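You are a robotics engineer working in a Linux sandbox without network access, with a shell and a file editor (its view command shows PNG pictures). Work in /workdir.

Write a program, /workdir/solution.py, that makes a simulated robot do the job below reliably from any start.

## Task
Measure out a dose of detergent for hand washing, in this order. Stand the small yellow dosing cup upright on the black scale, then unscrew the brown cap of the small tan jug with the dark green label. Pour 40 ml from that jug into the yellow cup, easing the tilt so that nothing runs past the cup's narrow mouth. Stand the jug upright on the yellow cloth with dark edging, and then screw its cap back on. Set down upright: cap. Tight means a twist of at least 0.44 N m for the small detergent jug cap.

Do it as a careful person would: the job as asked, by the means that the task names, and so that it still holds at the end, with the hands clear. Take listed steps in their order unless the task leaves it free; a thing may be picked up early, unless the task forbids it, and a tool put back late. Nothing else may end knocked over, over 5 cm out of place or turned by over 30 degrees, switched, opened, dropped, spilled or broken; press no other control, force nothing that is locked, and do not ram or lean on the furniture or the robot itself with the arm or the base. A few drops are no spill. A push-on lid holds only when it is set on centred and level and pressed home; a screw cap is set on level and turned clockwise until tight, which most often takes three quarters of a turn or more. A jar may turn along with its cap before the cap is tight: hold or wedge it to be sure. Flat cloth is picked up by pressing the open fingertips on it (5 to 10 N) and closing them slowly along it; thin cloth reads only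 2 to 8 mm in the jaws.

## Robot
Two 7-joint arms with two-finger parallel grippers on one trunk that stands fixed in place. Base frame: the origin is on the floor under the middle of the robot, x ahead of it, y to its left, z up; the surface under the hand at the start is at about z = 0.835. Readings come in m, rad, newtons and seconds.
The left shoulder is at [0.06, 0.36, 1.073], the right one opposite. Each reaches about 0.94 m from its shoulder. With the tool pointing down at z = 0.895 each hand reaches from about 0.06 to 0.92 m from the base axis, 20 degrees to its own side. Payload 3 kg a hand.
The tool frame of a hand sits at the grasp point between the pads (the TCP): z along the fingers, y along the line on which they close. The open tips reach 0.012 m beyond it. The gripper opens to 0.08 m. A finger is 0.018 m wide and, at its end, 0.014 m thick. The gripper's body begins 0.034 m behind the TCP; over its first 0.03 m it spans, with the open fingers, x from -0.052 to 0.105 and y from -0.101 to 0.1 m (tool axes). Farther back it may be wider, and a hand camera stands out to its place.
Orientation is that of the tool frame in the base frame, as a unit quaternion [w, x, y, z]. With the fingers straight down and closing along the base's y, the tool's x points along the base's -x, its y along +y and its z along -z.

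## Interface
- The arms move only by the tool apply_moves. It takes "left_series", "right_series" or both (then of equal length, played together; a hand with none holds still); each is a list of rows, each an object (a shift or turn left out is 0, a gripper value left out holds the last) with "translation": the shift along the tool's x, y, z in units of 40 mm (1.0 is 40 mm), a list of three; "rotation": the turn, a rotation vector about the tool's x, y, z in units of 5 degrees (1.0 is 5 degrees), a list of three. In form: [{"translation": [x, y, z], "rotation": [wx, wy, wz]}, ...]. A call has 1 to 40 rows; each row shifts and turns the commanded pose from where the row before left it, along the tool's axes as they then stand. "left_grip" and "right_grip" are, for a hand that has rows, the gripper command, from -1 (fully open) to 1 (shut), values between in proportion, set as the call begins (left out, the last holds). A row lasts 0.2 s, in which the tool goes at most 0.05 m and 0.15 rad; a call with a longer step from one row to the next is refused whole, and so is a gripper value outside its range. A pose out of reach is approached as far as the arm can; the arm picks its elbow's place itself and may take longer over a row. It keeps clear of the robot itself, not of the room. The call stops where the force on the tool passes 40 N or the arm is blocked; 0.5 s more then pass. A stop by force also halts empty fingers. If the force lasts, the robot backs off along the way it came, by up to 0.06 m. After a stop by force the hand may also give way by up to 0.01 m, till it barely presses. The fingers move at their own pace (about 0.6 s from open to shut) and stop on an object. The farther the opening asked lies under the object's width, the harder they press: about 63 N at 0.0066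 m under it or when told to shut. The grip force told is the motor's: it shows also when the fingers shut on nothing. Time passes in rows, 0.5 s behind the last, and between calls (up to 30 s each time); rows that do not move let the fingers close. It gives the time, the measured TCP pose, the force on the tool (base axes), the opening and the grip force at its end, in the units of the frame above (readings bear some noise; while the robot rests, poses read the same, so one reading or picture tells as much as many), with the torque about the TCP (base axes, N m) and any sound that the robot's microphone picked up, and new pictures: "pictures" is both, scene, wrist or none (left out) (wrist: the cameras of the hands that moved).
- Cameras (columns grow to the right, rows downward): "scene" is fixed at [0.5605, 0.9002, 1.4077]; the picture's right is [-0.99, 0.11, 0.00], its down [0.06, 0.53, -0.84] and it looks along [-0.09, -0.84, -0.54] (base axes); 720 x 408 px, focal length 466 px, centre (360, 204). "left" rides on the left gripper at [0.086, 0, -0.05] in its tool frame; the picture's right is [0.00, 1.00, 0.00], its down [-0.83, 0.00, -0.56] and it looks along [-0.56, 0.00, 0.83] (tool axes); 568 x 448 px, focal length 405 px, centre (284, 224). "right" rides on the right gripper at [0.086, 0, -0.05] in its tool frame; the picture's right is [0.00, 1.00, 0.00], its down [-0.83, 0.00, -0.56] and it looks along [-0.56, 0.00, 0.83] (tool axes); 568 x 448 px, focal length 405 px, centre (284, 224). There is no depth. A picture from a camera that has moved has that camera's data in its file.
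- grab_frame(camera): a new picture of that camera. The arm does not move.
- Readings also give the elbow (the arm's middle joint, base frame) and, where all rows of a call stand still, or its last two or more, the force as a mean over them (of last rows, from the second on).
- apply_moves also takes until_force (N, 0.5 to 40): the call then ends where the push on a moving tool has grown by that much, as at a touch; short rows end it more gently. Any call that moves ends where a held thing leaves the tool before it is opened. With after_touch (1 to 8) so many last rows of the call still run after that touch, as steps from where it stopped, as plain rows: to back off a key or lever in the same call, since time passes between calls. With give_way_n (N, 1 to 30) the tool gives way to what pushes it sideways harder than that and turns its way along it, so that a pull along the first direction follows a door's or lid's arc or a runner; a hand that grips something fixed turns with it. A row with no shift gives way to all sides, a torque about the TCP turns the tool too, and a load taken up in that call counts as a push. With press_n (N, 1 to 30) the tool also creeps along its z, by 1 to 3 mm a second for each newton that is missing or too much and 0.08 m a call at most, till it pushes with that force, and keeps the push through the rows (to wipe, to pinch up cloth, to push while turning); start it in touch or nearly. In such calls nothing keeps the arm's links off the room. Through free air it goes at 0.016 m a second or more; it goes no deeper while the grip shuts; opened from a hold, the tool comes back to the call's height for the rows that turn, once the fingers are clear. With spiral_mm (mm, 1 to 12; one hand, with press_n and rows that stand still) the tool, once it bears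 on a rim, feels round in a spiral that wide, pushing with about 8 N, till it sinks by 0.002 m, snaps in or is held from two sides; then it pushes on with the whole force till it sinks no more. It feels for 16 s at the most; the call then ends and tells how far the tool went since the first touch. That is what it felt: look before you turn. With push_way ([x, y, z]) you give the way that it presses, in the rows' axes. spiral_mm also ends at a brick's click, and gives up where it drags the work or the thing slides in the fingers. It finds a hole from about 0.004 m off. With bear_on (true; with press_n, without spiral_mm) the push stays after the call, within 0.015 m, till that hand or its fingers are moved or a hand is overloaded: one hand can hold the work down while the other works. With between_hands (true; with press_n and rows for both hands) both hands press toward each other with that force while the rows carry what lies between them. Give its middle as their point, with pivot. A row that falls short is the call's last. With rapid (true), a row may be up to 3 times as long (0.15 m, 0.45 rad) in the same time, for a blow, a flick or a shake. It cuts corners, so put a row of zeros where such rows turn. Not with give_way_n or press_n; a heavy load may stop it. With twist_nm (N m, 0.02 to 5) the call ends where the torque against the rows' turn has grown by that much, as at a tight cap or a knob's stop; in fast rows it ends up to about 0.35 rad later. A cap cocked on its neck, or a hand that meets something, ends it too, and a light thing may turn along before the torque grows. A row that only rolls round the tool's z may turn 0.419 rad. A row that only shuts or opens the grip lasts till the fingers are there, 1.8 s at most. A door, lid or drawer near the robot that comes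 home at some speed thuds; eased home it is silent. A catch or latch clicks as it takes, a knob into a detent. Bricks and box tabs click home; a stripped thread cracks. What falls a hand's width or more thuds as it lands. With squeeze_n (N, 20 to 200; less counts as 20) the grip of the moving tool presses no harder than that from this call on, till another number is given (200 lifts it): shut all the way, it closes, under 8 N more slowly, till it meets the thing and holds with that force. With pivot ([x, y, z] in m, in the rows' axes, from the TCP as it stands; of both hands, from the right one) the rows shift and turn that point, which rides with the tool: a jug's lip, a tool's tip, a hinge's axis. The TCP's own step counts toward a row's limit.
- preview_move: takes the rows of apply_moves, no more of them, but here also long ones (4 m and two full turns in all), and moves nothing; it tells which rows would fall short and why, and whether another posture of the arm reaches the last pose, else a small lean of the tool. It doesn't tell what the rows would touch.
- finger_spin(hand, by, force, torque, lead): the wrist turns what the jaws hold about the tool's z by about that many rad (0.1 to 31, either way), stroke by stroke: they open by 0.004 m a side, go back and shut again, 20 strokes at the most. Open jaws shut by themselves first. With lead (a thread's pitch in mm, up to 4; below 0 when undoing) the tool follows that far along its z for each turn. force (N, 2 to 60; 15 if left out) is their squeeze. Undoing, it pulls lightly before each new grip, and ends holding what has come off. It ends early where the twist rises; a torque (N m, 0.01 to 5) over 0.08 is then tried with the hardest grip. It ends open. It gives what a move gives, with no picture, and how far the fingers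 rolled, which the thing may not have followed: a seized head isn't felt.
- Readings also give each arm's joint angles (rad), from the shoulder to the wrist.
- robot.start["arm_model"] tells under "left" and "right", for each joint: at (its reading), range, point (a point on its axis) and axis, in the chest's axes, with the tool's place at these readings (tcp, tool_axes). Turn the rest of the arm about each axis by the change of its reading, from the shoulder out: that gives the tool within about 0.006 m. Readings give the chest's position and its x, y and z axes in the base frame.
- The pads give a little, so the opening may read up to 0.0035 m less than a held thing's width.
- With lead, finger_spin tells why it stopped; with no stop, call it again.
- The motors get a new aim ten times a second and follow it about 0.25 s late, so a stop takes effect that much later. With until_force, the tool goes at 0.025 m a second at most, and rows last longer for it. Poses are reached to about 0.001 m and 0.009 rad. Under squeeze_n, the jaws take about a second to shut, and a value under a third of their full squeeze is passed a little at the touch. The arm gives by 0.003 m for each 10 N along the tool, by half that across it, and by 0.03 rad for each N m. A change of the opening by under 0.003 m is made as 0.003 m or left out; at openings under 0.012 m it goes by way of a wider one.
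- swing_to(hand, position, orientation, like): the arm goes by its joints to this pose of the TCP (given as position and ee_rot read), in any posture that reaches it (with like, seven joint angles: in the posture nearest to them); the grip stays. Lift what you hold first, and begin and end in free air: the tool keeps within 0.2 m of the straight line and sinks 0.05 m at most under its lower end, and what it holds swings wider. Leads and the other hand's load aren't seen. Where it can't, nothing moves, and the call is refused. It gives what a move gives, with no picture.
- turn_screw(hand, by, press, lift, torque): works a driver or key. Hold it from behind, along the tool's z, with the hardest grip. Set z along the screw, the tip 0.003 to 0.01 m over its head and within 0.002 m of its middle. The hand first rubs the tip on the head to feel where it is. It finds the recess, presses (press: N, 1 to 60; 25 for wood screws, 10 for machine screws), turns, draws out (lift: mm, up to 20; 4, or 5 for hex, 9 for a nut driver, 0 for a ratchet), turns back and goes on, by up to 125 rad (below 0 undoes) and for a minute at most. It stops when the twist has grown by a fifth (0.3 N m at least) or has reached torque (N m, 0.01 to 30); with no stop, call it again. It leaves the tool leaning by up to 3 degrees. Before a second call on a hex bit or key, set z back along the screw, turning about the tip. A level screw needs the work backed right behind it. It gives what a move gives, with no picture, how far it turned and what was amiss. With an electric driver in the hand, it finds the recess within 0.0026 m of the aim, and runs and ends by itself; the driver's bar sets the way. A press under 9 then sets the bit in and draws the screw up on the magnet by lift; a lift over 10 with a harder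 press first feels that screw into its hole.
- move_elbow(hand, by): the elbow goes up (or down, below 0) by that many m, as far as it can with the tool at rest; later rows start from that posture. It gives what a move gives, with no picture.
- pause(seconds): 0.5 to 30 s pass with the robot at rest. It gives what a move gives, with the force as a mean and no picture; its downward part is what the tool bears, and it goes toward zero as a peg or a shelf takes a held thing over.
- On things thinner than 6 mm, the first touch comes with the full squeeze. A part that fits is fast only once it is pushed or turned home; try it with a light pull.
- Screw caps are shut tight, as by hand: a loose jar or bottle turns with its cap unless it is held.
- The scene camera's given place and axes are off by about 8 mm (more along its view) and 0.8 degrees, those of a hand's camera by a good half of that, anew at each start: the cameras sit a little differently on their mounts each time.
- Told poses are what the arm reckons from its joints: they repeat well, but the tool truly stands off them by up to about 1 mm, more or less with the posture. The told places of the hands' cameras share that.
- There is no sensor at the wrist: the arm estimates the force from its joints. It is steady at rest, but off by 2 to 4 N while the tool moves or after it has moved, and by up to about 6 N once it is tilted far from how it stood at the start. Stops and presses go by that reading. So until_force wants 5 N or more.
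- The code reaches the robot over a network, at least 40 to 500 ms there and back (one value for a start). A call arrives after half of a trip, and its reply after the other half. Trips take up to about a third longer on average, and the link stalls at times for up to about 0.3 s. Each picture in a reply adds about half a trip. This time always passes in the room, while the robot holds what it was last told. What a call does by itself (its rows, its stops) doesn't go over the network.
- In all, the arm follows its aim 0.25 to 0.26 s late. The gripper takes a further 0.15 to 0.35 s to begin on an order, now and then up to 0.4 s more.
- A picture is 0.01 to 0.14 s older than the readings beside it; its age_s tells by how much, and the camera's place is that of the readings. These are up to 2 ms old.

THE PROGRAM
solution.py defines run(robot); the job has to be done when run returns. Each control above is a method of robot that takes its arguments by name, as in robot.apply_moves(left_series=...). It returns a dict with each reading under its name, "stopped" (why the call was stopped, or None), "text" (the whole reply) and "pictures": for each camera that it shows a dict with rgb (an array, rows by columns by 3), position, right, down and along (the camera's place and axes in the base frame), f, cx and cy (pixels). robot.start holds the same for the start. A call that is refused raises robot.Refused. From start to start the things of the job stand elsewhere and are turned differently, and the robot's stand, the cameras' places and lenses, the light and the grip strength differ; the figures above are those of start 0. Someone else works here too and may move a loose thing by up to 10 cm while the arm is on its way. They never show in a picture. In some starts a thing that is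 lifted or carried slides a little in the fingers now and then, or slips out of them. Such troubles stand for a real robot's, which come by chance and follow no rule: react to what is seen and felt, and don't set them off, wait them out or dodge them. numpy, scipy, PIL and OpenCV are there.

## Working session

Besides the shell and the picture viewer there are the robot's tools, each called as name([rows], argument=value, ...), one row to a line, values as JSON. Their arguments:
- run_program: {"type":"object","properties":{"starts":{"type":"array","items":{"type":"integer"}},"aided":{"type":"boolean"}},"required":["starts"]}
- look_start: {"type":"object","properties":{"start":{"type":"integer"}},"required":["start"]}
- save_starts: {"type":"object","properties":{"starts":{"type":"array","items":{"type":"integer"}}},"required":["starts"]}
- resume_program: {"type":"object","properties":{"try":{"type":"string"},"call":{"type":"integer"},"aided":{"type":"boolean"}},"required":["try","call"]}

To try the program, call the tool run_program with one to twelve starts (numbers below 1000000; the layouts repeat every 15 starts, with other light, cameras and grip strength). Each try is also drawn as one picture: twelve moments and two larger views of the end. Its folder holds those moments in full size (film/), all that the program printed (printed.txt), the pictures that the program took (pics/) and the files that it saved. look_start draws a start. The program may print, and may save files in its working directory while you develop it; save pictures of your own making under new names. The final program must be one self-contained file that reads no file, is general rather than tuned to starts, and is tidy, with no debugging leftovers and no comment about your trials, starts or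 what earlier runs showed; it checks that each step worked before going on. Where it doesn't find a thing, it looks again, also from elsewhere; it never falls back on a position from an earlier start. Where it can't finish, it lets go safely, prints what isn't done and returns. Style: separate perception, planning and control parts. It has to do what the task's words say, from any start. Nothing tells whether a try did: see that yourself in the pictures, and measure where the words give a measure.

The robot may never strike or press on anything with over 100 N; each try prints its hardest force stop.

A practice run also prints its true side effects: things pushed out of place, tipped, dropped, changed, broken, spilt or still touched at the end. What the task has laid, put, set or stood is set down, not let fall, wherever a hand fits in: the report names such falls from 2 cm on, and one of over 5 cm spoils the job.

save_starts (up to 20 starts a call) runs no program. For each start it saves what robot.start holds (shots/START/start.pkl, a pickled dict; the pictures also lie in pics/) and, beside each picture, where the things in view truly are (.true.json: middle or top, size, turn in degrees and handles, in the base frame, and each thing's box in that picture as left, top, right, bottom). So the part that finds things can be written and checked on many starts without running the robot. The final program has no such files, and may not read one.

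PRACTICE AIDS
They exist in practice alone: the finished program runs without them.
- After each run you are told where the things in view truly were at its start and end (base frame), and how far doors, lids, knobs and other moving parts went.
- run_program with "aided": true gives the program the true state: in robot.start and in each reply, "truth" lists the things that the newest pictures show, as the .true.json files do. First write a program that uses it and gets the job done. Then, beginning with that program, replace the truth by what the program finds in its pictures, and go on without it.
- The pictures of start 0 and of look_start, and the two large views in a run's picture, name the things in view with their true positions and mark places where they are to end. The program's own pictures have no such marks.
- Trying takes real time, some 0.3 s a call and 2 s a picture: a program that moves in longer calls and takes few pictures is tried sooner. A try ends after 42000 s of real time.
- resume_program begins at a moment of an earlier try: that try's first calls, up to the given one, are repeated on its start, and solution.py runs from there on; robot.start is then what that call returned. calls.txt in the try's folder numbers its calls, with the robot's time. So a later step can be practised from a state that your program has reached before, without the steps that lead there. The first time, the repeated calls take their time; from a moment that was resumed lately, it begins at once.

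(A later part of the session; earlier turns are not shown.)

```bash
cd /workdir/dev; cat p6*.py p7*.py
```

```text
# ============================================================================ control

# A pace: metres and degrees a row at the most, and whether to ease in and out.
Pace = namedtuple("Pace", "step angle eased")
FREE, NEAR, TOUCH = Pace(0.045, 8, False), Pace(0.02, 6, False), Pace(0.004, 1, False)
CARRY, BRIMFUL, TILTING = Pace(0.03, 8, True), Pace(0.025, 4, True), Pace(0.02, 4, False)
WRIST_MIDDLE = -0.785  # rad, the middle of the last joint's range
WRIST_SENSE = {"left": -1, "right": 1}  # how that joint runs as the tool rolls


class Trouble(Exception):
    """Something didn't work out; the step may be tried again."""


class FellShort(Trouble):
    """A hand didn't get to its goal."""


class Arm:
    """One arm with its gripper and its camera."""

    def __init__(self, robot, side):
        self.robot, self.side, self.readings = robot, side, robot.start
        self.camera = Camera()
        self.goal = self.pose  # of the last rows
        self.held = self.grip = self.held_gap = None

    def reading(self, name):
        return self.readings[f"{self.side}_{name}"]

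    @property
    def pose(self):
        return Pose(self.reading("position"), Rotation.from_quat(np.roll(self.reading("ee_rot"), -1)).as_matrix())

    @property
    def gap(self):
        return self.reading("finger_gap")

    def command(self, control, **arguments):
        """Call the robot, and make sure that what is held is still there."""
        try:
            self.readings = getattr(self.robot, control)(**arguments)
        except self.robot.Refused as refusal:
            raise Trouble(f"the robot refused {control}: {refusal}")
        stopped = self.readings["stopped"] or ""
        if self.held and (self.gap < self.held_gap - 0.008 or "left the tool" in stopped):
            lost = self.held
            self.note_hold(None)
            lost.located = False
            raise Trouble(f"the {lost.name} slipped out of the {self.side} hand")
        return stopped

    def play(self, rows, **options):
        """Play rows; gives why they were stopped, if they were."""
        for first in range(0, len(rows), 40):
            stopped = self.command("apply_moves", **{f"{self.side}_series": rows[first:first + 40]}, **options)
            if stopped:
                return stopped
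        return ""

    def follow(self, poses, pace, start=None, unwind=None, **options):
        """Go through poses in straight lines. On the line to the pose unwind, the wrist rolls toward its middle."""
        rows, self.goal = [], poses[-1]
        for here, there in zip([start or self.pose, *poses], poses):
            rows += rows_between(here, there, pace, self.roll_to_middle(there) if there is unwind else 0)
        return self.play(rows, **options)

    def roll_to_middle(self, goal):
        """The tool's roll in rad that would leave the wrist in the middle of its range at this goal."""
        sweep = wrap(bearing(goal.p - SHOULDERS[self.side]) - bearing(self.pose.p - SHOULDERS[self.side]))
        return np.radians(sweep) * goal.R[2, 2] - WRIST_SENSE[self.side] * (self.reading("joint angles")[6] - WRIST_MIDDLE)

    def move(self, *poses, pace=NEAR, within=0.004, unwind=None):
        """Go through poses and make sure of the last."""
        for _ in range(3):
            stopped = self.follow(poses, pace, unwind=unwind)
            distance, angle = self.pose.gap(poses[-1])
            if distance < within and angle < 2 or stopped or distance > 0.02 or angle > 10:
                break
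            poses, pace, unwind = poses[-1:], NEAR, None
        if distance > 0.006 or angle > 3:
            raise FellShort(f"the {self.side} hand stopped {1000 * distance:.0f} mm and {angle:.0f} degrees short. {stopped}")

    def travel(self, goal):
        """Go to a pose by way of the free room over the things."""
        up, over = at_clear_height(self.pose), at_clear_height(goal)
        way = [up] * (up.gap(self.pose)[0] > 0.005) + [over] + [goal] * (over.gap(goal)[0] > 0)
        self.move(*way, pace=CARRY if self.held else FREE, unwind=over)

    def park(self):
        if self.pose.gap(PARKED[self.side])[0] > 0.01:
            self.travel(PARKED[self.side])

    def wait(self, seconds):
        self.command("pause", seconds=seconds)

    def look(self):
        """A picture from here. It also tells how a held thing sits in the jaws; what that hides is disregarded."""
        view = View(self.robot.grab_frame(camera=self.side)["pictures"][self.side], self.camera, self.gap)
        if self.held:
            self.held.pose = confirm([view], self.held.look, self.held.pose, IN_JAWS, self.pose) or self.held.pose
            view.cover(self.held.shape, self.held.pose)
        return view

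    def look_from(self, pose):
        """A picture from this pose, or from as near to it as the arm gets."""
        with suppress(FellShort):
            self.travel(pose)
        return self.look()

    def ease_to(self, pose, force=8):
        """Go slowly over a stretch that has to be free; gives whether it was."""
        for _ in range(2):
            self.follow([pose], TOUCH, until_force=force)
            if self.pose.gap(pose)[0] < 0.004:
                return True
        return False

    def lower(self, onto, force=6):
        """Go down to a pose, and past it if need be, till what is held bears on something."""
        for _ in range(4):
            before = self.pose
            if not self.follow([onto.raised(-0.025)], TOUCH, until_force=force):
                break
            if self.pose.p[2] < onto.p[2] + 0.004 or self.pose.gap(before)[0] < 0.003:
                return
        raise Trouble(f"the {self.held.name} found nothing to stand on")

    def shut_on(self, name, way, grip):
        """Go the last stretch to a grip and shut the jaws."""
        self.move(*way[:-1], within=0.002)
        if not self.ease_to(way[-1]):
            raise Trouble(f"the {self.side} hand met something on its way to the {name}")
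        self.play([{}], **{f"{self.side}_grip": 1}, squeeze_n=grip.squeeze)
        if not grip.narrowest < self.gap < grip.widest:
            raise Trouble(f"the {self.side} jaws shut to {1000 * self.gap:.0f} mm, which isn't the {name}")

    def take(self, thing, way, grip):
        thing.located = False
        self.shut_on(thing.name, way, grip)
        thing.located = True
        self.note_hold(thing, grip)

    def note_hold(self, thing, grip=None):
        if self.held:
            self.held.pass_to(None)
        self.held, self.grip, self.held_gap = thing, grip, self.gap
        if thing:
            thing.pass_to(self)

    def withdraw(self):
        """Let go, draw back along the fingers and rise into the free room."""
        self.note_hold(None)
        if self.gap < 0.075:
            self.play([{}], **{f"{self.side}_grip": -1})
        if at_clear_height(self.pose).gap(self.pose)[0] > 0.005:
            azimuth, dip = tool_angles(self.pose)
            back = backed_off(self.pose, 0.07)
            self.move(back, at_clear_height(Pose(back.p, tool_axes(azimuth, np.clip(dip, 65, 115)))))

    def put_down(self):
        """Set what is held on whatever is under it."""
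        if self.held:
            self.lower(self.pose.raised(COUNTER_Z - self.held.pose.p[2]))
        self.withdraw()

    def spin(self, by_rad, torque, lead_mm):
        return self.command("finger_spin", hand=self.side, by=by_rad, force=60, torque=torque, lead=lead_mm)


DOSE_ML, DOSE_SLACK_ML, GRAMS_PER_ML = 40, 3, 1.05
CAP_TWIST = 0.6  # N m, a safe way past tight
THREAD_MM = 3
ATTEMPTS = 5


class Job:
    """The steps of the job. Each looks at how things stand, so it can be begun again after a trouble."""

    def __init__(self, robot):
        self.left, self.right = Arm(robot, "left"), Arm(robot, "right")
        self.scale = Thing("scale", SCALE_LOOK)
        self.jug = Thing("jug", SHUT_JUG_LOOK, SHUT_JUG_GRIP)
        self.cup = Thing("cup", CUP_LOOK, CUP_GRIP, side_lean=86)
        self.cap = Thing("cap", CAP_LOOK, CAP_GRIP, side_lean=100)
        self.cloth = self.cloth_points = None
        self.reader = DisplayReader()
        self.dosing, self.tilt = None, 0

    # ------------------------------------------------------------------------ looking

    def room_for(self, thing):
        others = [other for other in (self.jug, self.cup, self.cap) if other is not thing and other.located]
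        return Room(self.scale.pose, self.cloth, others)

    def make_way_for(self, arm):
        other = self.right if arm is self.left else self.left
        if other.grip is not FLANK_GRIP:
            other.park()

    def search(self, arm, name, last, finder):
        """Look about the place where a thing was last, then along the counter. Gives the find and the pictures."""
        self.make_way_for(arm)
        for place in ([last.p, last.p] if last else []) + SEARCH_PLACES:
            views = [arm.look_from(pose) for pose in looks_around(arm.side, place)]
            found = finder(views, place, 0.2)
            if found:
                return found, views
        raise Trouble(f"the {name} wasn't found")

    def seek(self, arm, thing):
        thing.pose, views = self.search(arm, thing.name, thing.pose, lambda views, *area: find(views, thing, *area))
        thing.located = True
        return views

    def seek_cloth(self):
        (self.cloth, self.cloth_points), _ = self.search(self.right, "cloth", self.cloth, find_cloth)

    def locate(self, arm, thing):
        """Make sure that a thing's pose is known; the scale is checked in the same pictures as the cup."""
        if not thing.located:
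            views = self.seek(arm, thing)
            if thing is self.cup and views[1].shows(self.scale.pose(PAN_AT), 80) and not self.recognise(views, self.scale):
                self.seek(arm, self.scale)
        if thing is self.jug and thing.pose.lean > 20:
            raise Trouble("the jug doesn't stand upright")

    @staticmethod
    def recognise(views, thing, spread=None):
        """Make a thing's pose exact; gives whether it is seen about where it should be."""
        seen = confirm(views, thing.look, thing.pose, level_spread(thing, thing.pose) if spread is None else spread)
        thing.pose, thing.located = seen or thing.pose, seen is not None
        return thing.located

    def close_in(self, arm, thing, plan):
        """Go toward a grip and keep looking at the thing on the way. Gives the last stretch, for the thing as it then lies."""
        for _ in range(4):
            self.locate(arm, thing)
            hovers, stretch = ([thing.pose.inv() @ pose for pose in poses] for poses in plan())
            for hover in hovers:
                (arm.travel if hover is hovers[0] else arm.move)(thing.pose @ hover)
                if not self.recognise([arm.look()], thing):
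                    break
            else:
                return [thing.pose @ pose for pose in stretch]
            arm.withdraw()
        raise Trouble(f"the {thing.name} couldn't be made out from near by")

    def look_at_neck(self):
        """Make the jug's pose exact, and that of the cap if it sits on the neck; gives whether it does."""
        jug, cap = self.jug, self.cap
        views = [self.right.look_from(on_axis(jug.pose, SHUT_JUG_GRIP.z + height, azimuth)) for height, azimuth in ((0.11, 65), (0.08, 5))]
        on_neck = None if cap.holder else confirm(views, CAP_LOOK, jug.pose @ Pose(CAP_SEAT * UP), SITS_ON_NECK)
        if on_neck:
            cap.pose, cap.located = on_neck, True
            for view in views:
                view.cover(CAP, on_neck)
        seen = confirm(views, OPEN_JUG_LOOK, jug.pose, STANDS_LEANING)
        if seen is None:
            self.left.withdraw()
            jug.located = False
            raise Trouble("the jug isn't where the left hand should hold it")
        jug.pose = seen
        self.note_cap(on_neck is not None)
        return on_neck is not None

    def note_cap(self, is_on):
        self.jug.look, self.jug.grip = (SHUT_JUG_LOOK, SHUT_JUG_GRIP) if is_on else (OPEN_JUG_LOOK, OPEN_JUG_GRIP)

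    def cap_sits_within(self, height):
        """Whether the cap was seen level on the neck, at most this far above its seat."""
        on_jug = self.jug.pose.inv() @ self.cap.pose
        return on_jug.p[2] < CAP_SEAT + height and on_jug.lean < 8

    # ------------------------------------------------------------------------ handling the cup and the cap

    def fetch(self, arm, thing):
        way = self.close_in(arm, thing, lambda: approach_along(plan_pick(thing, arm.side, self.room_for(thing))))
        arm.take(thing, way, thing.grip)

    def set_down(self, arm, place):
        thing, room = arm.held, self.room_for(arm.held)
        put = plan_put(thing, place, arm.side, room)
        level = max(arm.pose.p[2], put.p[2]) + 0.018
        across = arm.pose.at_height(level), put.at_height(level)
        if room.is_open_between(*across):
            arm.move(*across, put.raised(0.018), pace=CARRY)
        else:
            arm.travel(put.raised(0.018))
        if abs(tool_angles(put)[1] - 90) < 25:
            arm.lower(put, force=5)
        else:
            arm.ease_to(put.raised(0.001))
        arm.withdraw()
        thing.located = False

    def stand(self, arm, thing, place):
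        """Stand the cup or the cap upright on the place that a function gives, from wherever and however it lies."""
        for _ in range(5):
            if not arm.held:
                self.locate(arm, thing)
                if stands_at(thing.pose, place()):
                    return
                self.fetch(arm, thing)
            self.set_down(arm, place())
        raise Trouble(f"the {thing.name} wouldn't stay upright in its place")

    # ------------------------------------------------------------------------ handling the jug

    def jug_stands_at(self, place):
        return stands_at(self.jug.pose, place, 0.025) and abs(wrap(self.jug.pose.yaw - place.yaw)) < 15

    def bring_jug_to(self, place):
        """Carry and turn the jug by its top, in as many goes as the wrist needs."""
        left, jug = self.left, self.jug
        for _ in range(4):
            if self.jug_stands_at(place):
                return
            self.make_way_for(left)
            left.take(jug, self.close_in(left, jug, lambda: approach_along(plan_top_grip(jug, place, self.room_for(jug)))), jug.grip)
            azimuth = tool_angles(left.pose)[0]
            swing = jug_swing(azimuth, place.yaw - jug.pose.yaw)
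            turning = [on_axis(place, jug.grip.z, azimuth + share * swing) for share in (0, 0.5, 1)]
            level = max(left.pose.p[2], turning[0].p[2]) + 0.036
            left.move(left.pose.at_height(level), turning[0].at_height(level), *(pose.raised(0.02) for pose in turning[1:]), pace=CARRY)
            left.lower(turning[-1], force=7)
            left.withdraw()
            jug.pose = standing(jug.pose.p, place.p[2], jug.pose.yaw)
        raise Trouble("the jug couldn't be turned into place")

    def hold_jug(self, place=None):
        """Have the jug in the left hand by its flanks: at this place, or else wherever the hand can get at them."""
        left, jug = self.left, self.jug

        def is_ready():
            return self.jug_stands_at(place) if place else flanks_are_open(jug.pose, self.room_for(jug))

        for _ in range(4):
            if left.grip is FLANK_GRIP:
                return
            if self.right.held:
                self.hold_cap_aside()
            else:
                self.right.park()
            self.locate(left, jug)
            if not is_ready():
                self.bring_jug_to(place or opening_place(self.scale.pose, self.cloth_points))
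            way = self.close_in(left, jug, lambda: approach_flanks(jug.pose))
            if is_ready():
                left.take(jug, way, FLANK_GRIP)
        raise Trouble("the jug didn't stay where it could be held")

    def hold_cap_aside(self):
        self.right.travel(at_clear_height(Pose(self.cloth.p + [0.04, -0.12, 0], tool_axes(5))))

    def carry_jug(self, goal, height):
        """Carry the jug by its flanks till it hangs this far above a goal."""
        route = [*jug_route(self.jug.pose, goal, self.cup.pose), goal.raised(height)]
        self.left.move(*(pose @ self.jug.in_holder.inv() for pose in route), pace=BRIMFUL)

    def lift_jug_aside(self):
        self.hold_jug()
        place = waiting_place(self.scale.pose)
        if self.jug.pose.gap(place.raised(0.018))[0] > 0.01:
            self.carry_jug(place, 0.018)

    def tilt_to(self, tilt):
        """Each tilt goes on from the goal of the last, so that small steps add up."""
        left = self.left
        tilts = np.linspace(self.tilt, tilt, 1 + max(1, int(np.ceil(abs(tilt - self.tilt) / 2.5))))[1:]
        poses = [pouring_tool(t, self.cup.pose, self.scale.pose, self.jug.in_holder) for t in tilts]
        start, self.tilt = left.goal if self.tilt and left.pose.gap(left.goal)[0] < 0.008 else left.pose, tilt
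        stopped = left.follow(poses, TILTING, start)
        if stopped or left.pose.gap(left.goal)[0] > 0.008:
            self.tilt = self.jug.pose.lean
            raise Trouble(f"the jug didn't follow its tilt. {stopped}")

    # ------------------------------------------------------------------------ pouring

    def take_up_watch(self):
        """Put the right camera where it reads the scale."""
        for pose in watching_poses(self.scale.pose):
            with suppress(FellShort):
                self.right.travel(pose.shifted([-0.02, -0.1, 0]))
                self.right.move(pose)
            if self.reader.read(self.right.look(), self.scale.pose) is not None:
                return
        self.scale.located = self.cup.located = False
        raise Trouble("the display can't be read")

    def weigh(self):
        """The weight once it has come to rest, and the last picture."""
        last = None
        for _ in range(8):
            view = self.right.look()
            weight = self.reader.read(view, self.scale.pose)
            if weight is not None and weight == last:
                return weight, view
            last = weight
            self.left.wait(1.5)
        raise Trouble("the display doesn't come to rest")

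    def aim_holds(self, view):
        """Whether the cup stands where it did and the jug sits in the jaws as it did; if it has slid, that is noted."""
        cup = confirm([view], CUP_LOOK, self.cup.pose, STANDS_ROUND)
        if cup is None or cup.apart(self.cup.pose) > 0.012:
            self.cup.located = False
            raise Trouble("the cup isn't seen where it was put")
        jug = confirm([view], OPEN_JUG_LOOK, self.jug.pose, IN_JAWS, self.left.pose)
        if jug is None or np.linalg.norm(jug(POUR_POINT) - self.jug.pose(POUR_POINT)) < 0.007 and jug.gap(self.jug.pose)[1] < 2.5:
            return True
        self.jug.pose = jug
        return False

    def pour_on(self):
        """Ease the tilt up till the dose is on its way or something is amiss, then tilt back till the stream stops."""
        dosing = self.dosing
        while not dosing.is_enough and dosing.tilt < dosing.LAST_TILT:
            self.tilt_to(dosing.next_tilt())
            view = self.right.look()
            weight = self.reader.read(view, self.scale.pose)
            if not dosing.is_plausible(weight):
                break
            dosing.note(weight)
            if not dosing.is_enough and not self.aim_holds(view):
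                break
        self.tilt_to(max(self.tilt - dosing.EASE_BACK, dosing.FIRST_TILT))

    # ------------------------------------------------------------------------ handling the cap on the neck

    def grip_cap_on_neck(self):
        crown = Pose(self.cap.pose(CAP_GRIP.z * UP), self.jug.pose.R)
        self.right.shut_on("cap", approach_along(on_axis(crown, 0, 5))[1], CAP_GRIP)

    def take_cap_off(self):
        right, cap = self.right, self.cap
        self.grip_cap_on_neck()
        if not any("come off" in right.spin(-9, torque=1.5, lead_mm=-THREAD_MM) for _ in range(3)):
            raise Trouble("the cap didn't come off")
        cap.pose = right.pose @ Pose(CAP_GRIP.z * UP, tool_axes(0))
        right.note_hold(cap, CAP_GRIP)
        if not right.ease_to(backed_off(right.pose, 0.025), force=12):
            right.withdraw()
            raise Trouble("the cap still hangs on the neck")
        self.note_cap(False)
        self.hold_cap_aside()

    def set_cap_on_neck(self):
        left, right, cap = self.left, self.right, self.cap
        if not right.held:
            left.withdraw()
            self.make_way_for(right)
            self.locate(right, cap)
            if cap.pose.lean > 10:
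                self.stand(right, cap, lambda: cap_place(self.scale.pose))
            self.fetch(right, cap)
        self.hold_jug(resting_place(self.cloth))
        self.look_at_neck()
        right.move(on_axis(self.jug.pose, NECK_TOP + 0.015, 5, cap.in_holder), within=0.002)
        right.lower(on_axis(self.jug.pose, CAP_SEAT + 0.004, 5, cap.in_holder))
        if not self.cap_sits_within(0.007):
            right.play([{}] * 3, press_n=8, spiral_mm=6, push_way=(-cap.in_holder.R[:, 2]).tolist())
        right.withdraw()

    # ------------------------------------------------------------------------ the steps

    def survey(self):
        views = []
        for arm in (self.right, self.left):
            self.make_way_for(arm)
            own = [arm.look_from(camera_at(*spot)) for spot in OVERVIEW[arm.side]]
            arm.camera.calibrate(own)
            views += own
        for thing in (self.scale, self.jug, self.cup):
            thing.pose = find(views, thing, *WORKSPACE)
            thing.located = thing.pose is not None
            if not thing.located:
                self.seek(self.left, thing)
        self.cloth, self.cloth_points = find_cloth(views, *WORKSPACE) or (None, None)
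        if self.cloth is None:
            self.seek_cloth()

    def cup_onto_scale(self):
        self.make_way_for(self.left)
        self.stand(self.left, self.cup, lambda: Pose(self.scale.pose(PAN_AT)))

    def unscrew(self):
        if self.right.held:
            return
        self.hold_jug(opening_place(self.scale.pose, self.cloth_points))
        if self.look_at_neck():
            self.take_cap_off()
        elif self.cap.pose is None:
            self.note_cap(True)
            raise Trouble("the cap isn't seen on the jug")

    def set_cap_aside(self):
        self.lift_jug_aside()
        self.stand(self.right, self.cap, lambda: cap_place(self.scale.pose))

    def pour(self):
        for thing in (self.scale, self.cup):
            self.locate(self.right, thing)
        if not stands_at(self.cup.pose, Pose(self.scale.pose(PAN_AT)), 0.03):
            self.left.put_down()
            self.cup_onto_scale()
        self.lift_jug_aside()
        self.left.command("move_elbow", hand="left", by=0.15)
        self.tilt_to(Dosing.FIRST_TILT)
        self.take_up_watch()
        for _ in range(8):
            weight, view = self.weigh()
            self.dosing = self.dosing or Dosing(DOSE_ML * GRAMS_PER_ML, weight)
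            self.dosing.note_halt(weight)
            if self.dosing.is_enough:
                break
            self.aim_holds(view)
            self.pour_on()
        self.tilt_to(0)
        self.dosing.note_halt(self.weigh()[0])
        if self.dosing.poured < (DOSE_ML - DOSE_SLACK_ML) * GRAMS_PER_ML:
            raise Trouble(f"only {self.dosing.poured} g have come out")

    def jug_onto_cloth(self):
        self.lift_jug_aside()
        self.seek_cloth()
        self.right.park()
        place = resting_place(self.cloth)
        self.carry_jug(place, 0.018)
        self.left.lower(place @ self.jug.in_holder.inv(), force=7)
        if self.jug.pose.p[2] < COUNTER_Z + 0.002:
            raise Trouble("the jug came down beside the cloth")
        self.left.withdraw()
        self.jug.located = False
        self.locate(self.left, self.jug)
        self.bring_jug_to(place)

    def screw_cap_on(self):
        right, cap = self.right, self.cap
        if right.held or cap.pose.p[2] < self.jug.pose.p[2] + CAP_SEAT / 2:
            self.set_cap_on_neck()
        self.hold_jug(resting_place(self.cloth))
        if not self.look_at_neck():
            cap.pose, cap.located = cap.pose.at_height(COUNTER_Z), False
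            raise Trouble("the cap didn't stay on the neck")
        if self.cap_sits_within(0.008):
            self.grip_cap_on_neck()
            right.play([{}] * 3, press_n=8)
            if not any("rose to the torque" in right.spin(12, CAP_TWIST, THREAD_MM) for _ in range(3)):
                raise Trouble("the cap doesn't get tight")
            right.withdraw()
            if not self.look_at_neck():
                raise Trouble("the cap isn't seen on the jug")
            if self.cap_sits_within(0.004):
                return
        self.take_cap_off()
        raise Trouble("the cap sat askew")

    def check_result(self):
        """See with free hands that jug and cup stand as they should, and put them right if they don't."""
        self.left.withdraw()
        self.cap.located = self.jug.located = self.cup.located = False
        self.locate(self.left, self.jug)
        self.bring_jug_to(resting_place(self.cloth))
        self.cup_onto_scale()

    # ------------------------------------------------------------------------ troubles

    def recover(self):
        """Bring the hands to a state from which any step can begin."""
        if self.left.grip is FLANK_GRIP and self.tilt:
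            self.tilt_to(0)
        self.tilt = 0
        if self.left.held is self.jug and self.left.grip is not FLANK_GRIP:
            self.left.put_down()
            self.jug.located = False
        for arm in (self.right, self.left):
            if not arm.held:
                arm.withdraw()

    def attempt(self, step):
        """Do a step, with new tries after troubles; gives whether it is done."""
        for count in range(ATTEMPTS):
            try:
                if count:
                    self.recover()
                step()
                return True
            except Trouble as trouble:
                print(f"Trouble: {trouble}")
        return False

    def let_go(self):
        """Set down whatever is still held, and take the hands away."""
        with suppress(Trouble):
            self.recover()
        with suppress(Trouble):
            if self.right.held:
                self.set_down(self.right, cap_place(self.scale.pose))
        for arm in (self.right, self.left):
            with suppress(Trouble):
                arm.put_down()
                arm.park()


def run(robot):
    job = Job(robot)
    to_do = {
        "find the things": job.survey,
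        "stand the cup on the scale": job.cup_onto_scale,
        "unscrew the cap": job.unscrew,
        "set the cap down upright": job.set_cap_aside,
        f"pour {DOSE_ML} ml": job.pour,
        "stand the jug on the cloth": job.jug_onto_cloth,
        "screw the cap back on": job.screw_cap_on,
        "check the result": job.check_result,
    }
    for name, step in list(to_do.items()):
        if not job.attempt(step):
            break
        del to_do[name]
    job.let_go()
    if job.dosing:
        poured = job.dosing.poured / GRAMS_PER_ML
        print(f"The scale shows {job.dosing.poured} g more than with the empty cup: {poured:.1f} ml.")
        if poured > DOSE_ML + DOSE_SLACK_ML:
            to_do[f"keep the dose to {DOSE_ML} ml"] = None
    print("Not done: " + "; ".join(to_do) + "." if to_do else "The job is done.")
```

```bash
cd /workdir/dev; cat hook.py mock.py ds.py lg.py kin.py mont.py
```

```text
# ---- dev hook
import pickle as _pk, traceback as _tb
_LOG=dict(views=[],events=[],calls=[]); _T={}; _SUBST=@SUBST@
def _note(r):
    if isinstance(r.get('truth'),list):
        return {t['name']:t for t in r['truth'] if t['name'] in('dosing cap','small detergent jug','small detergent jug cap','powder scale','microfibre cloth')}
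    return {}
class _Rob:
    def __init__(s,r): s._r=r; s.start=r.start; s.Refused=r.Refused; s.n=0
    def __getattr__(s,name):
        def f(**k):
            r=getattr(s._r,name)(**k); s.n+=1
            s.truth=_note(r); _T.update(s.truth)
            _LOG['calls'].append((s.n,name,{a:(len(b) if a.endswith('series') else b) for a,b in k.items()},{a:b for a,b in r.items() if a not in('pictures','truth','text')}))
            odd={a:b for a,b in r.items() if 'sound' in a or 'hear' in a}
            if odd or (r.get('stopped') and 'until_force' not in k): print('  call',s.n,name,r.get('t'),r.get('stopped'),odd)
            return r
        return f
_look=Arm.look
def _lookh(self):
    v=_look(self); v.id=len(_LOG['views']); v.truth=self.robot.truth
    _LOG['views'].append(dict(side=self.side,gap=v.gap,truth=v.truth,call=self.robot.n,step=[f.name for f in _tb.extract_stack() if f.name not in('<module>','<listcomp>','_lookh','run')][-4:],readings={a:b for a,b in self.readings.items() if a not in('pictures','truth','text')},covered=v.covered))
    return v
Arm.look=_lookh
def _name(look): return [n for n in('CUP_LOOK','CAP_LOOK','OPEN_JUG_LOOK','SHUT_JUG_LOOK','SCALE_LOOK') if globals()[n] is look][0]
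def _true(name,views):
    T={}
    for v in views: T.update(v.truth)
    t=T.get({'CUP_LOOK':'dosing cap','CAP_LOOK':'small detergent jug cap','SCALE_LOOK':'powder scale'}.get(name,'small detergent jug'))
    if t is None: return None,0
    if 'JUG' in name: return standing(np.array(t['centre'])-0.018*heading(t['yaw']),t['foot_top_z'][0],t['yaw']),t['tilt']
    if 'SCALE' in name: return standing(t['centre'],COUNTER_Z,t['yaw']+90)@Pose([-0.085,0,0]),0
    return standing(t['centre'],t['foot_top_z'][0]),t['tilt']
def _wrap(fn,kind):
    def g(views,look,*a,**k):
        r=fn(views,look,*a,**k); name=_name(look); t,tilt=_true(name,views)
        _LOG['events'].append((kind,name,[v.id for v in views],[(x.p,x.R) if isinstance(x,Pose) else x for x in a],r and (r.p,r.R)))
        if t is None:
            if _T: print(' ',kind,name,[v.id for v in views][-1],'no truth',r and r.p.round(3))
            return r
        mid=0.088*UP*('JUG' in name)
        e=None if r is None else (r(mid)-t(mid))*1e3; ey=0 if r is None or name[:3] in('CUP','CAP') else wrap(r.yaw-t.yaw)
        bad=r is None or np.hypot(*e[:2])>5 or abs(ey)>10
        if bad or np.hypot(*e[:2])>2.5 or abs(ey)>4 or tilt: print(' ','BAD' if bad else '',kind,name,'v',[v.id for v in views][-1],None if r is None else (e.round(1).tolist(),round(float(ey),1),'lean',round(float(r.lean),1)),'true',t.p.round(3),round(t.yaw),tilt)
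        if bad and _SUBST and tilt<6:
            if kind=='confirm' and np.linalg.norm((t.p-a[0].p)[:2])>0.02: return None
            if kind=='find' and abs(t.p[2]-a[0])>0.008: return None
            return t
        return r
    return g
find=_wrap(find,'find'); confirm=_wrap(confirm,'confirm')
_cal=Camera.calibrate
def _calh(self,views):
    r=_cal(self,views); _LOG.setdefault('cams',{})[_LOG['views'][views[0].id]['side']]=(self.mount.p,self.mount.R,self.white); return r
Camera.calibrate=_calh
_run=run
def run(robot):
    try: _run(_Rob(robot))
    finally: _pk.dump(_LOG,open('log.pkl','wb'))
# offline logic/reach check with a kinematic stand-in for the robot
import sys
import kin as K
exec(open('/workdir/dev/ds.py').read())
class Refused(Exception): pass
class Mock:
    Refused=Refused
    def __init__(s,n,verbose=False):
        s.o=start_poses(n); s.o['cap']=s.o['jug'].raised(CAP_SEAT); s.capon=True; s.verbose=verbose
        st=pickle.load(open(f'/workdir/shots/{n}/start.pkl','rb'))
        s.k={h:K.Arm(h) for h in('left','right')}; s.q={h:np.array(st[h+'_joint angles']) for h in s.k}
        s.P={h:Pose(st[h+'_position'],Rotation.from_quat(np.roll(st[h+'_ee_rot'],-1)).as_matrix()) for h in s.k}
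        for h in s.k: s.q[h],_=s.k[h].ik(s.P[h].p,s.P[h].R,s.q[h])
        s.gap={h:0.08 for h in s.k}; s.held={h:None for h in s.k}; s.t=0; s.n=0; s.ml=0; s.onset=76; s.minmargin={h:9 for h in s.k}; s.hook=None; s.minhand=9
        s.start=s.reply(None)
    def reply(s,stopped,**k):
        r={'t':round(s.t,1),'stopped':stopped,'text':'',**k}
        for h in s.k:
            r[h+'_position']=s.P[h].p.copy(); r[h+'_ee_rot']=np.roll(Rotation.from_matrix(s.P[h].R).as_quat(),1); r[h+'_finger_gap']=s.gap[h]; r[h+'_joint angles']=s.q[h].copy()
            r[h+'_contact_force']=r[h+'_mean force']=r[h+'_torque']=np.zeros(3)
        return r
    def support(s,p):
        if on_scale(p,s.o['scale']): return COUNTER_Z+SCALE_HEIGHT
        return COUNTER_Z+0.01*(np.linalg.norm((p.p-s.o['cloth'].p)[:2])<0.06)
    def tick(s,dt):
        s.t+=dt
        if not s.capon and s.o['jug'].lean>30:
            ex=s.o['jug'].lean-s.onset-s.ml/14
            if ex>0: s.ml+=dt*ex*7
    def carry(s,h):
        if s.held[h]:
            n,rel=s.held[h]; s.o[n]=s.P[h]@rel
            if s.capon and n=='jug': s.o['cap']=s.o['jug']@Pose(CAP_SEAT*UP)
    def step(s,h,P,q):
        pref=np.array([q[0],0.2,0,1.6,0,1.4,-0.785])
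        return s.k[h].ik(P.p,P.R,q,it=25,pref=pref,k=0.04)
    def preview_move(s,**k):
        h='left' if 'left_series' in k else 'right'; P,q=s.P[h],s.q[h]
        for r in k[h+'_series']:
            P=P@Pose(np.array(r.get('translation',[0,0,0]))*0.04,exp_rot(np.radians(r.get('rotation',[0,0,0]))*5)); q,e=s.step(h,P,q)
        return {h+' hand would fall short':e>2e-3}
    def setgrip(s,h,g):
        if g>0.9 and not s.held[h]:
            P=s.P[h]; s.gap[h]=0.0
            for n,pt,w,tol in(('cup',CUP_GRIP_Z*UP,.0543,.02),('cap',CAP_GRIP_Z*UP,.0296,.012),('jug',SIDE_GRIP.p,.0608,.025),('jug',.17*UP,.029,.01)):
                if np.linalg.norm(s.o[n](pt)-P.p)<tol:
                    if n=='cap' and s.capon and not s.held['left' if h=='right' else 'right']: n='jug'
                    s.gap[h]=w; s.held[h]=(n,P.inv()@s.o[n]); break
        elif g<0.9:
            s.gap[h]=0.04*(1-g)
            if s.held[h]:
                n=s.held[h][0]; s.held[h]=None
                if not(n=='cap' and s.capon):
                    p=s.o[n]; z=s.support(p)
                    if p.p[2]-z>0.01: print('   MOCK dropped',n,round(p.p[2]-z,3))
                    s.o[n]=standing(p.p,z,p.yaw)
                    if s.capon: s.o['cap']=s.o['jug']@Pose(CAP_SEAT*UP)
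    def apply_moves(s,**k):
        s.n+=1
        if s.hook: s.hook(s)
        stopped=None
        for h in s.k:
            rows=k.get(h+'_series')
            if not rows: continue
            if len(rows)>40: raise Refused('rows')
            if h+'_grip' in k: s.setgrip(h,k[h+'_grip'])
            P=s.P[h]
            for r in rows:
                tr,ro=np.array(r.get('translation',[0,0,0]))*0.04,np.radians(r.get('rotation',[0,0,0]))*5
                if np.linalg.norm(tr)>0.0501 or np.linalg.norm(ro)>0.1501: print('   MOCK long row'); raise Refused('long row')
                P=P@Pose(tr,exp_rot(ro)); s.q[h],e=s.step(h,P,s.q[h]); s.minmargin[h]=min(s.minmargin[h],s.k[h].margin(s.q[h]))
                s.P[h]=P if e<2e-3 else Pose(*s.k[h].fk(s.q[h])[:2]); s.carry(h); s.tick(0.2)
                a,b=(s.P[x](HAND_POINTS[::7]) for x in s.k); d=cKDTree(a).query(b)[0].min()
                if d<0.02 and d<s.minhand: print('   MOCK hands near',round(d,3),where())
                s.minhand=min(s.minhand,d)
                if s.held[h] and not(s.held[h][0]=='cap' and s.capon):
                    n=s.held[h][0]; p=s.o[n]; z=s.support(p)
                    if n=='cap' and np.linalg.norm((p.p-s.o['jug'](CAP_SEAT*UP))[:2])<0.01 and p.p[2]>0.9: z=s.o['jug'].p[2]+CAP_SEAT+0.0034
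                    if p.p[2]<z-0.0005 and p.lean<15 and (P.R@tr)[2]<0:
                        if 'until_force' not in k: print('   MOCK rammed',n,where())
                        s.P[h]=s.P[h].raised(z-p.p[2]); s.carry(h); stopped='force'; break
            if e>2e-3: print('   MOCK short',h,round(e,3),P.p.round(2),s.q[h].round(1),where())
        s.tick(0.7)
        return s.reply(stopped)
    def move_elbow(s,**k): return s.reply(None)
    def pause(s,seconds): s.tick(seconds); return s.reply(None)
    def finger_spin(s,hand,by,**k):
        s.tick(15)
        if by<0:
            s.capon=False; s.P[hand]=s.P[hand].raised(0.0034)@Pose(R=exp_rot((-3.3-s.q[hand][6])*UP)); s.q[hand][6]=-3.3; s.o['cap']=s.o['cap'].raised(0.0034); s.held[hand]=('cap',s.P[hand].inv()@s.o['cap'])
            return s.reply('it has come off its thread and is still held',**{'fingers rolled':-7.2})
        s.capon=True; s.held[hand]=None; s.gap[hand]=0.038; s.o['cap']=s.o['jug']@Pose(CAP_SEAT*UP); s.P[hand]=s.P[hand].raised(-0.003)
        return s.reply('the twist at the wrist rose to the torque asked for',**{'fingers rolled':5.4})
    def grab_frame(s,camera):
        s.tick(0.5); C=s.P[camera]@CAMERA_ON_TOOL
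        return {'pictures':{camera:dict(rgb=np.zeros((448,568,3),np.uint8),f=405,cx=284,cy=224,position=C.p,right=C.R[:,0],down=C.R[:,1],along=C.R[:,2])}}
import traceback
def where(): return [f'{f.name}:{f.lineno}' for f in traceback.extract_stack() if f.filename.endswith('p7_job.py') or f.filename.endswith('p6_ctl.py') and f.lineno>125][-2:]
def true(look):
    n={id(CUP_LOOK):'cup',id(CAP_LOOK):'cap',id(OPEN_JUG_LOOK):'jug',id(SHUT_JUG_LOOK):'jug',id(SCALE_LOOK):'scale'}[id(look)]
    return n,M.o[n]
def seen(views,look):
    n,t=true(look); pts=t(np.vstack([p for sh in look.values() for p in sh]))
    return max(v.shows(pts).mean() for v in views)
def find(views,look,z,spread,around,radius,**k):
    n,t=true(look)
    return t if seen(views,look)>0.3 and abs(t.p[2]-z)<0.008 and np.abs(t.p[:2]-np.array(around)[:2]).max()<radius and t.lean<10 else None
def confirm(views,look,pose,spread,*a,**k):
    n,t=true(look); sh=seen(views,look)
    if sh<0.45 and t.gap(pose)[0]<0.015: print('   MOCK little seen',n,round(sh,2),where())
    return t if t.gap(pose)[0]<0.015 else None
def fit(views,look,pose,*a,**k): return true(look)[1],0.8
def find_cloth(views,around,radius):
    c=M.o['cloth']; return standing(c.p+[-.009,.013,0],COUNTER_Z+.01), c(block([-.07,-.04,.01],[.07,.06,.01]))
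Camera.calibrate=lambda s,v:True
DisplayReader.__init__=lambda s:None
def _read(s,view,scale):
    s.score=0.95
    return int(round(16+M.ml*1.02)) if view.shows(scale(DISPLAY[0])).all() else None
DisplayReader.read=_read
if __name__=='__main__':
    _p=print
    for n in map(int,sys.argv[1:]):
        M=Mock(n); _p('== start',n)
        print=lambda *a:None if a and a[0] in('pour','back','done','in hand','cap at','spin','final') else _p(*a)
        run(M)
        _p('   end t',round(M.t),'calls',M.n,'ml',round(M.ml,1),'capon',M.capon,'margins',{h:round(v,2) for h,v in M.minmargin.items()},'hands',round(M.minhand,3),'jug-cloth',(M.o['jug'].p-M.o['cloth'].p).round(3))
import sys,glob,pickle,json,time,os
sys.path.insert(0,'/workdir/dev')
for f in sorted(glob.glob('/workdir/dev/p[0-9]_*.py')): exec(compile(open(f).read(),f,'exec'))
from tab import truth as _truth
def pic(f):
    c=json.load(open(f[:-4]+'.json')); c['rgb']=cv2.imread(f)[...,::-1].copy(); return c
def survey(s,run='011'):
    out={}
    for h in('left','right'):
        cam=Camera(); vs=[View(pic(f),cam,0.08) for f in sorted(glob.glob(f'/workdir/runs/{run}_start{s}/pics/*_{h}.png'))]
        cf=f'/tmp/cal_{run}_{s}_{h}.pkl'
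        if os.path.exists(cf): p,R,cam.white=pickle.load(open(cf,'rb')); cam.mount=Pose(p,R)
        else: cam.calibrate(vs); pickle.dump((cam.mount.p,cam.mount.R,cam.white),open(cf,'wb'))
        out[h]=vs
    return out
def poses(T):
    o={}
    if 'dosing cap' in T: o['cup']=standing(T['dosing cap']['centre'],T['dosing cap']['foot_top_z'][0])
    if 'small detergent jug' in T:
        j=T['small detergent jug']; o['jug']=standing(np.array(j['centre'])-0.018*heading(j['yaw']),j['foot_top_z'][0],j['yaw'])
    if 'small detergent jug cap' in T: c=T['small detergent jug cap']; o['cap']=standing(c['centre'],c['foot_top_z'][0])
    if 'powder scale' in T: o['scale']=standing(T['powder scale']['centre'],COUNTER_Z,T['powder scale']['yaw']+90)@Pose([-0.085,0,0])
    if 'microfibre cloth' in T: o['cloth']=standing(T['microfibre cloth']['centre'],COUNTER_Z)
    return o
def start_poses(s):
    os.chdir('/workdir'); return poses(_truth(s%15))
def draw(v,items,z=2,crop=True,pad=15):
    im=cv2.resize(v.rgb,None,fx=z,fy=z,interpolation=cv2.INTER_CUBIC); allp=[]
    for shape,pose,col in items:
        o=[(q+0.5)*z-0.5 for q in v.outlines(shape,pose)]; allp+=o
        m=paint(o,im.shape[:2]); im[(m-cv2.erode(m,np.ones((3,3))))>0]=col
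    if crop:
        P=np.vstack(allp); lo=np.maximum(P.min(0)-pad*z,0).astype(int); hi=np.maximum(P.max(0)+pad*z,lo+5).astype(int); im=im[lo[1]:hi[1],lo[0]:hi[0]]
    return im
def sheet(ims,out='/workdir/view/a.png',W=1900):
    rows=[];cur=[];w=0
    for i in ims:
        if i.size==0: continue
        if i.ndim==2: i=np.dstack([i]*3)
        if w+i.shape[1]>W and cur: rows.append(cur);cur=[];w=0
        cur.append(i[:,:W]);w+=i.shape[1]+2
    rows.append(cur); M=np.zeros((sum(max(i.shape[0] for i in r)+2 for r in rows),W,3),np.uint8);y=0
    for r in rows:
        x=0
        for i in r: M[y:y+i.shape[0],x:x+i.shape[1]]=i;x+=i.shape[1]+2
        y+=max(i.shape[0] for i in r)+2
    cv2.imwrite(out,M[...,::-1])

def err(a,b,yaw=False):
    if a is None: return '   none   '
    d=(a.p-b.p)*1e3
    return '(%.1f %.1f%s)'%(d[0],d[1],' %.1fd'%wrap(a.yaw-b.yaw) if yaw else '')

def load(r):
    L=pickle.load(open(f'/workdir/runs/{r}/log.pkl','rb')); fs=sorted(f for f in glob.glob(f'/workdir/runs/{r}/pics/*.png') if '/000_' not in f)
    cams={}
    for h,(p,R,w) in L.get('cams',{}).items(): c=Camera(); c.mount=Pose(p,R); c.white=w; cams[h]=c
    def view(i):
        d=L['views'][i]; v=View(pic(fs[i]),cams[d['side']],d['gap']); v.covered=list(d['covered']); v.truth=d['truth']; v.readings=d['readings']; v.side=d['side']; return v
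    return L,view
def tool(readings,h): return Pose(readings[h+'_position'],Rotation.from_quat(np.roll(readings[h+'_ee_rot'],-1)).as_matrix())
# lg.py run_dir [from] [to] : calls of a try
import pickle,sys,numpy as np
L=pickle.load(open(f'/workdir/runs/{sys.argv[1]}/log.pkl','rb')); a=int(sys.argv[2]) if len(sys.argv)>2 else 0; b=int(sys.argv[3]) if len(sys.argv)>3 else 9999
for n,name,args,r in L['calls']:
    if not a<=n<=b: continue
    h='left' if 'left_series' in args or args.get('hand')=='left' or args.get('camera')=='left' else 'right'
    if name=='grab_frame': print(n,'pic',h,[i for i,v in enumerate(L['views']) if v['call']==n]); continue
    if name=='preview_move': print(n,name,{k:v for k,v in r.items() if 'short' in k}); continue
    print(n,name[:5],{k.replace('left_','L').replace('right_','R').replace('series',''):v for k,v in args.items()},'t',r.get('t'),r.get(h+'_position'),'F',r.get(h+'_contact_force'),'gap',r.get(h+'_finger_gap'),str(r.get('stopped') or '')[:70],r.get('heard',''))
import pickle,numpy as np
from lib0 import *
st=pickle.load(open('/workdir/shots/0/start.pkl','rb'))
CH=np.array([0,0,1.073])
def rod(a,t):
    K=np.array([[0,-a[2],a[1]],[a[2],0,-a[0]],[-a[1],a[0],0]]); return np.eye(3)+np.sin(t)*K+(1-np.cos(t))*K@K
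class Arm:
    def __init__(s,h):
        m=st['arm_model'][h]; s.at=np.array(m['at']); s.rg=np.array(m['range']); s.pt=np.array(m['point'])+CH; s.ax=np.array([unit(a) for a in m['axis']]); s.tcp=np.array(m['tcp'])+CH
        s.R=Rot.from_matrix(np.array(m['tool_axes']).T).as_matrix()
    def fk(s,q):
        R=np.eye(3);t=np.zeros(3);P=[];A=[]
        for i in range(7):
            P.append(R@s.pt[i]+t);A.append(R@s.ax[i])
            r=rod(s.ax[i],q[i]-s.at[i]); t=t+R@(s.pt[i]-r@s.pt[i]); R=R@r
        return R@s.tcp+t,R@s.R,np.array(P),np.array(A)
    def ik(s,p,R,q,it=60,pref=None,k=0.0):
        q=q.copy()
        for i in range(it):
            x,X,P,A=s.fk(q)
            e=np.r_[p-x,0.3*Rot.from_matrix(R@X.T).as_rotvec()]
            J=np.vstack([np.cross(A,x-P).T,0.3*A.T])
            Ji=J.T@np.linalg.inv(J@J.T+1e-4*np.eye(6))
            dq=Ji@e
            if pref is not None and i<it-4: dq+=k*(np.eye(7)-Ji@J)@(pref-q)
            elif np.linalg.norm(e)<1e-4: break
            q=np.clip(q+dq*min(1,0.3/np.abs(dq).max()),s.rg[:,0],s.rg[:,1])
        return q,np.linalg.norm(e)
    def margin(s,q): return min((q-s.rg[:,0]).min(),(s.rg[:,1]-q).min())
    def family(s,p,R,n=60,seed=0):
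        rng=np.random.default_rng(seed);out=[]
        for i in range(n):
            q0=rng.uniform(s.rg[:,0],s.rg[:,1]);q0[0]*=0.5;q0[2]*=0.5
            q,e=s.ik(p,R,q0)
            if e<1e-3: out.append(q)
        return out
import sys
from PIL import Image, ImageDraw
def mont(files,out,cols=2,scale=1.0,labels=None):
    ims=[Image.open(f).convert('RGB') if isinstance(f,str) else f for f in files]
    ims=[i.resize((int(i.width*scale),int(i.height*scale)),Image.LANCZOS) for i in ims]
    w=max(i.width for i in ims);h=max(i.height for i in ims)
    rows=(len(ims)+cols-1)//cols
    M=Image.new('RGB',(w*cols,h*rows))
    for k,i in enumerate(ims):
        M.paste(i,((k%cols)*w,(k//cols)*h))
        ImageDraw.Draw(M).text(((k%cols)*w+3,(k//cols)*h+3),str(labels[k]) if labels else (files[k][-30:] if isinstance(files[k],str) else str(k)),fill=(255,0,0))
    M.save(out)
if __name__=='__main__':
    mont(sys.argv[4:],sys.argv[1],int(sys.argv[2]),float(sys.argv[3]))
```

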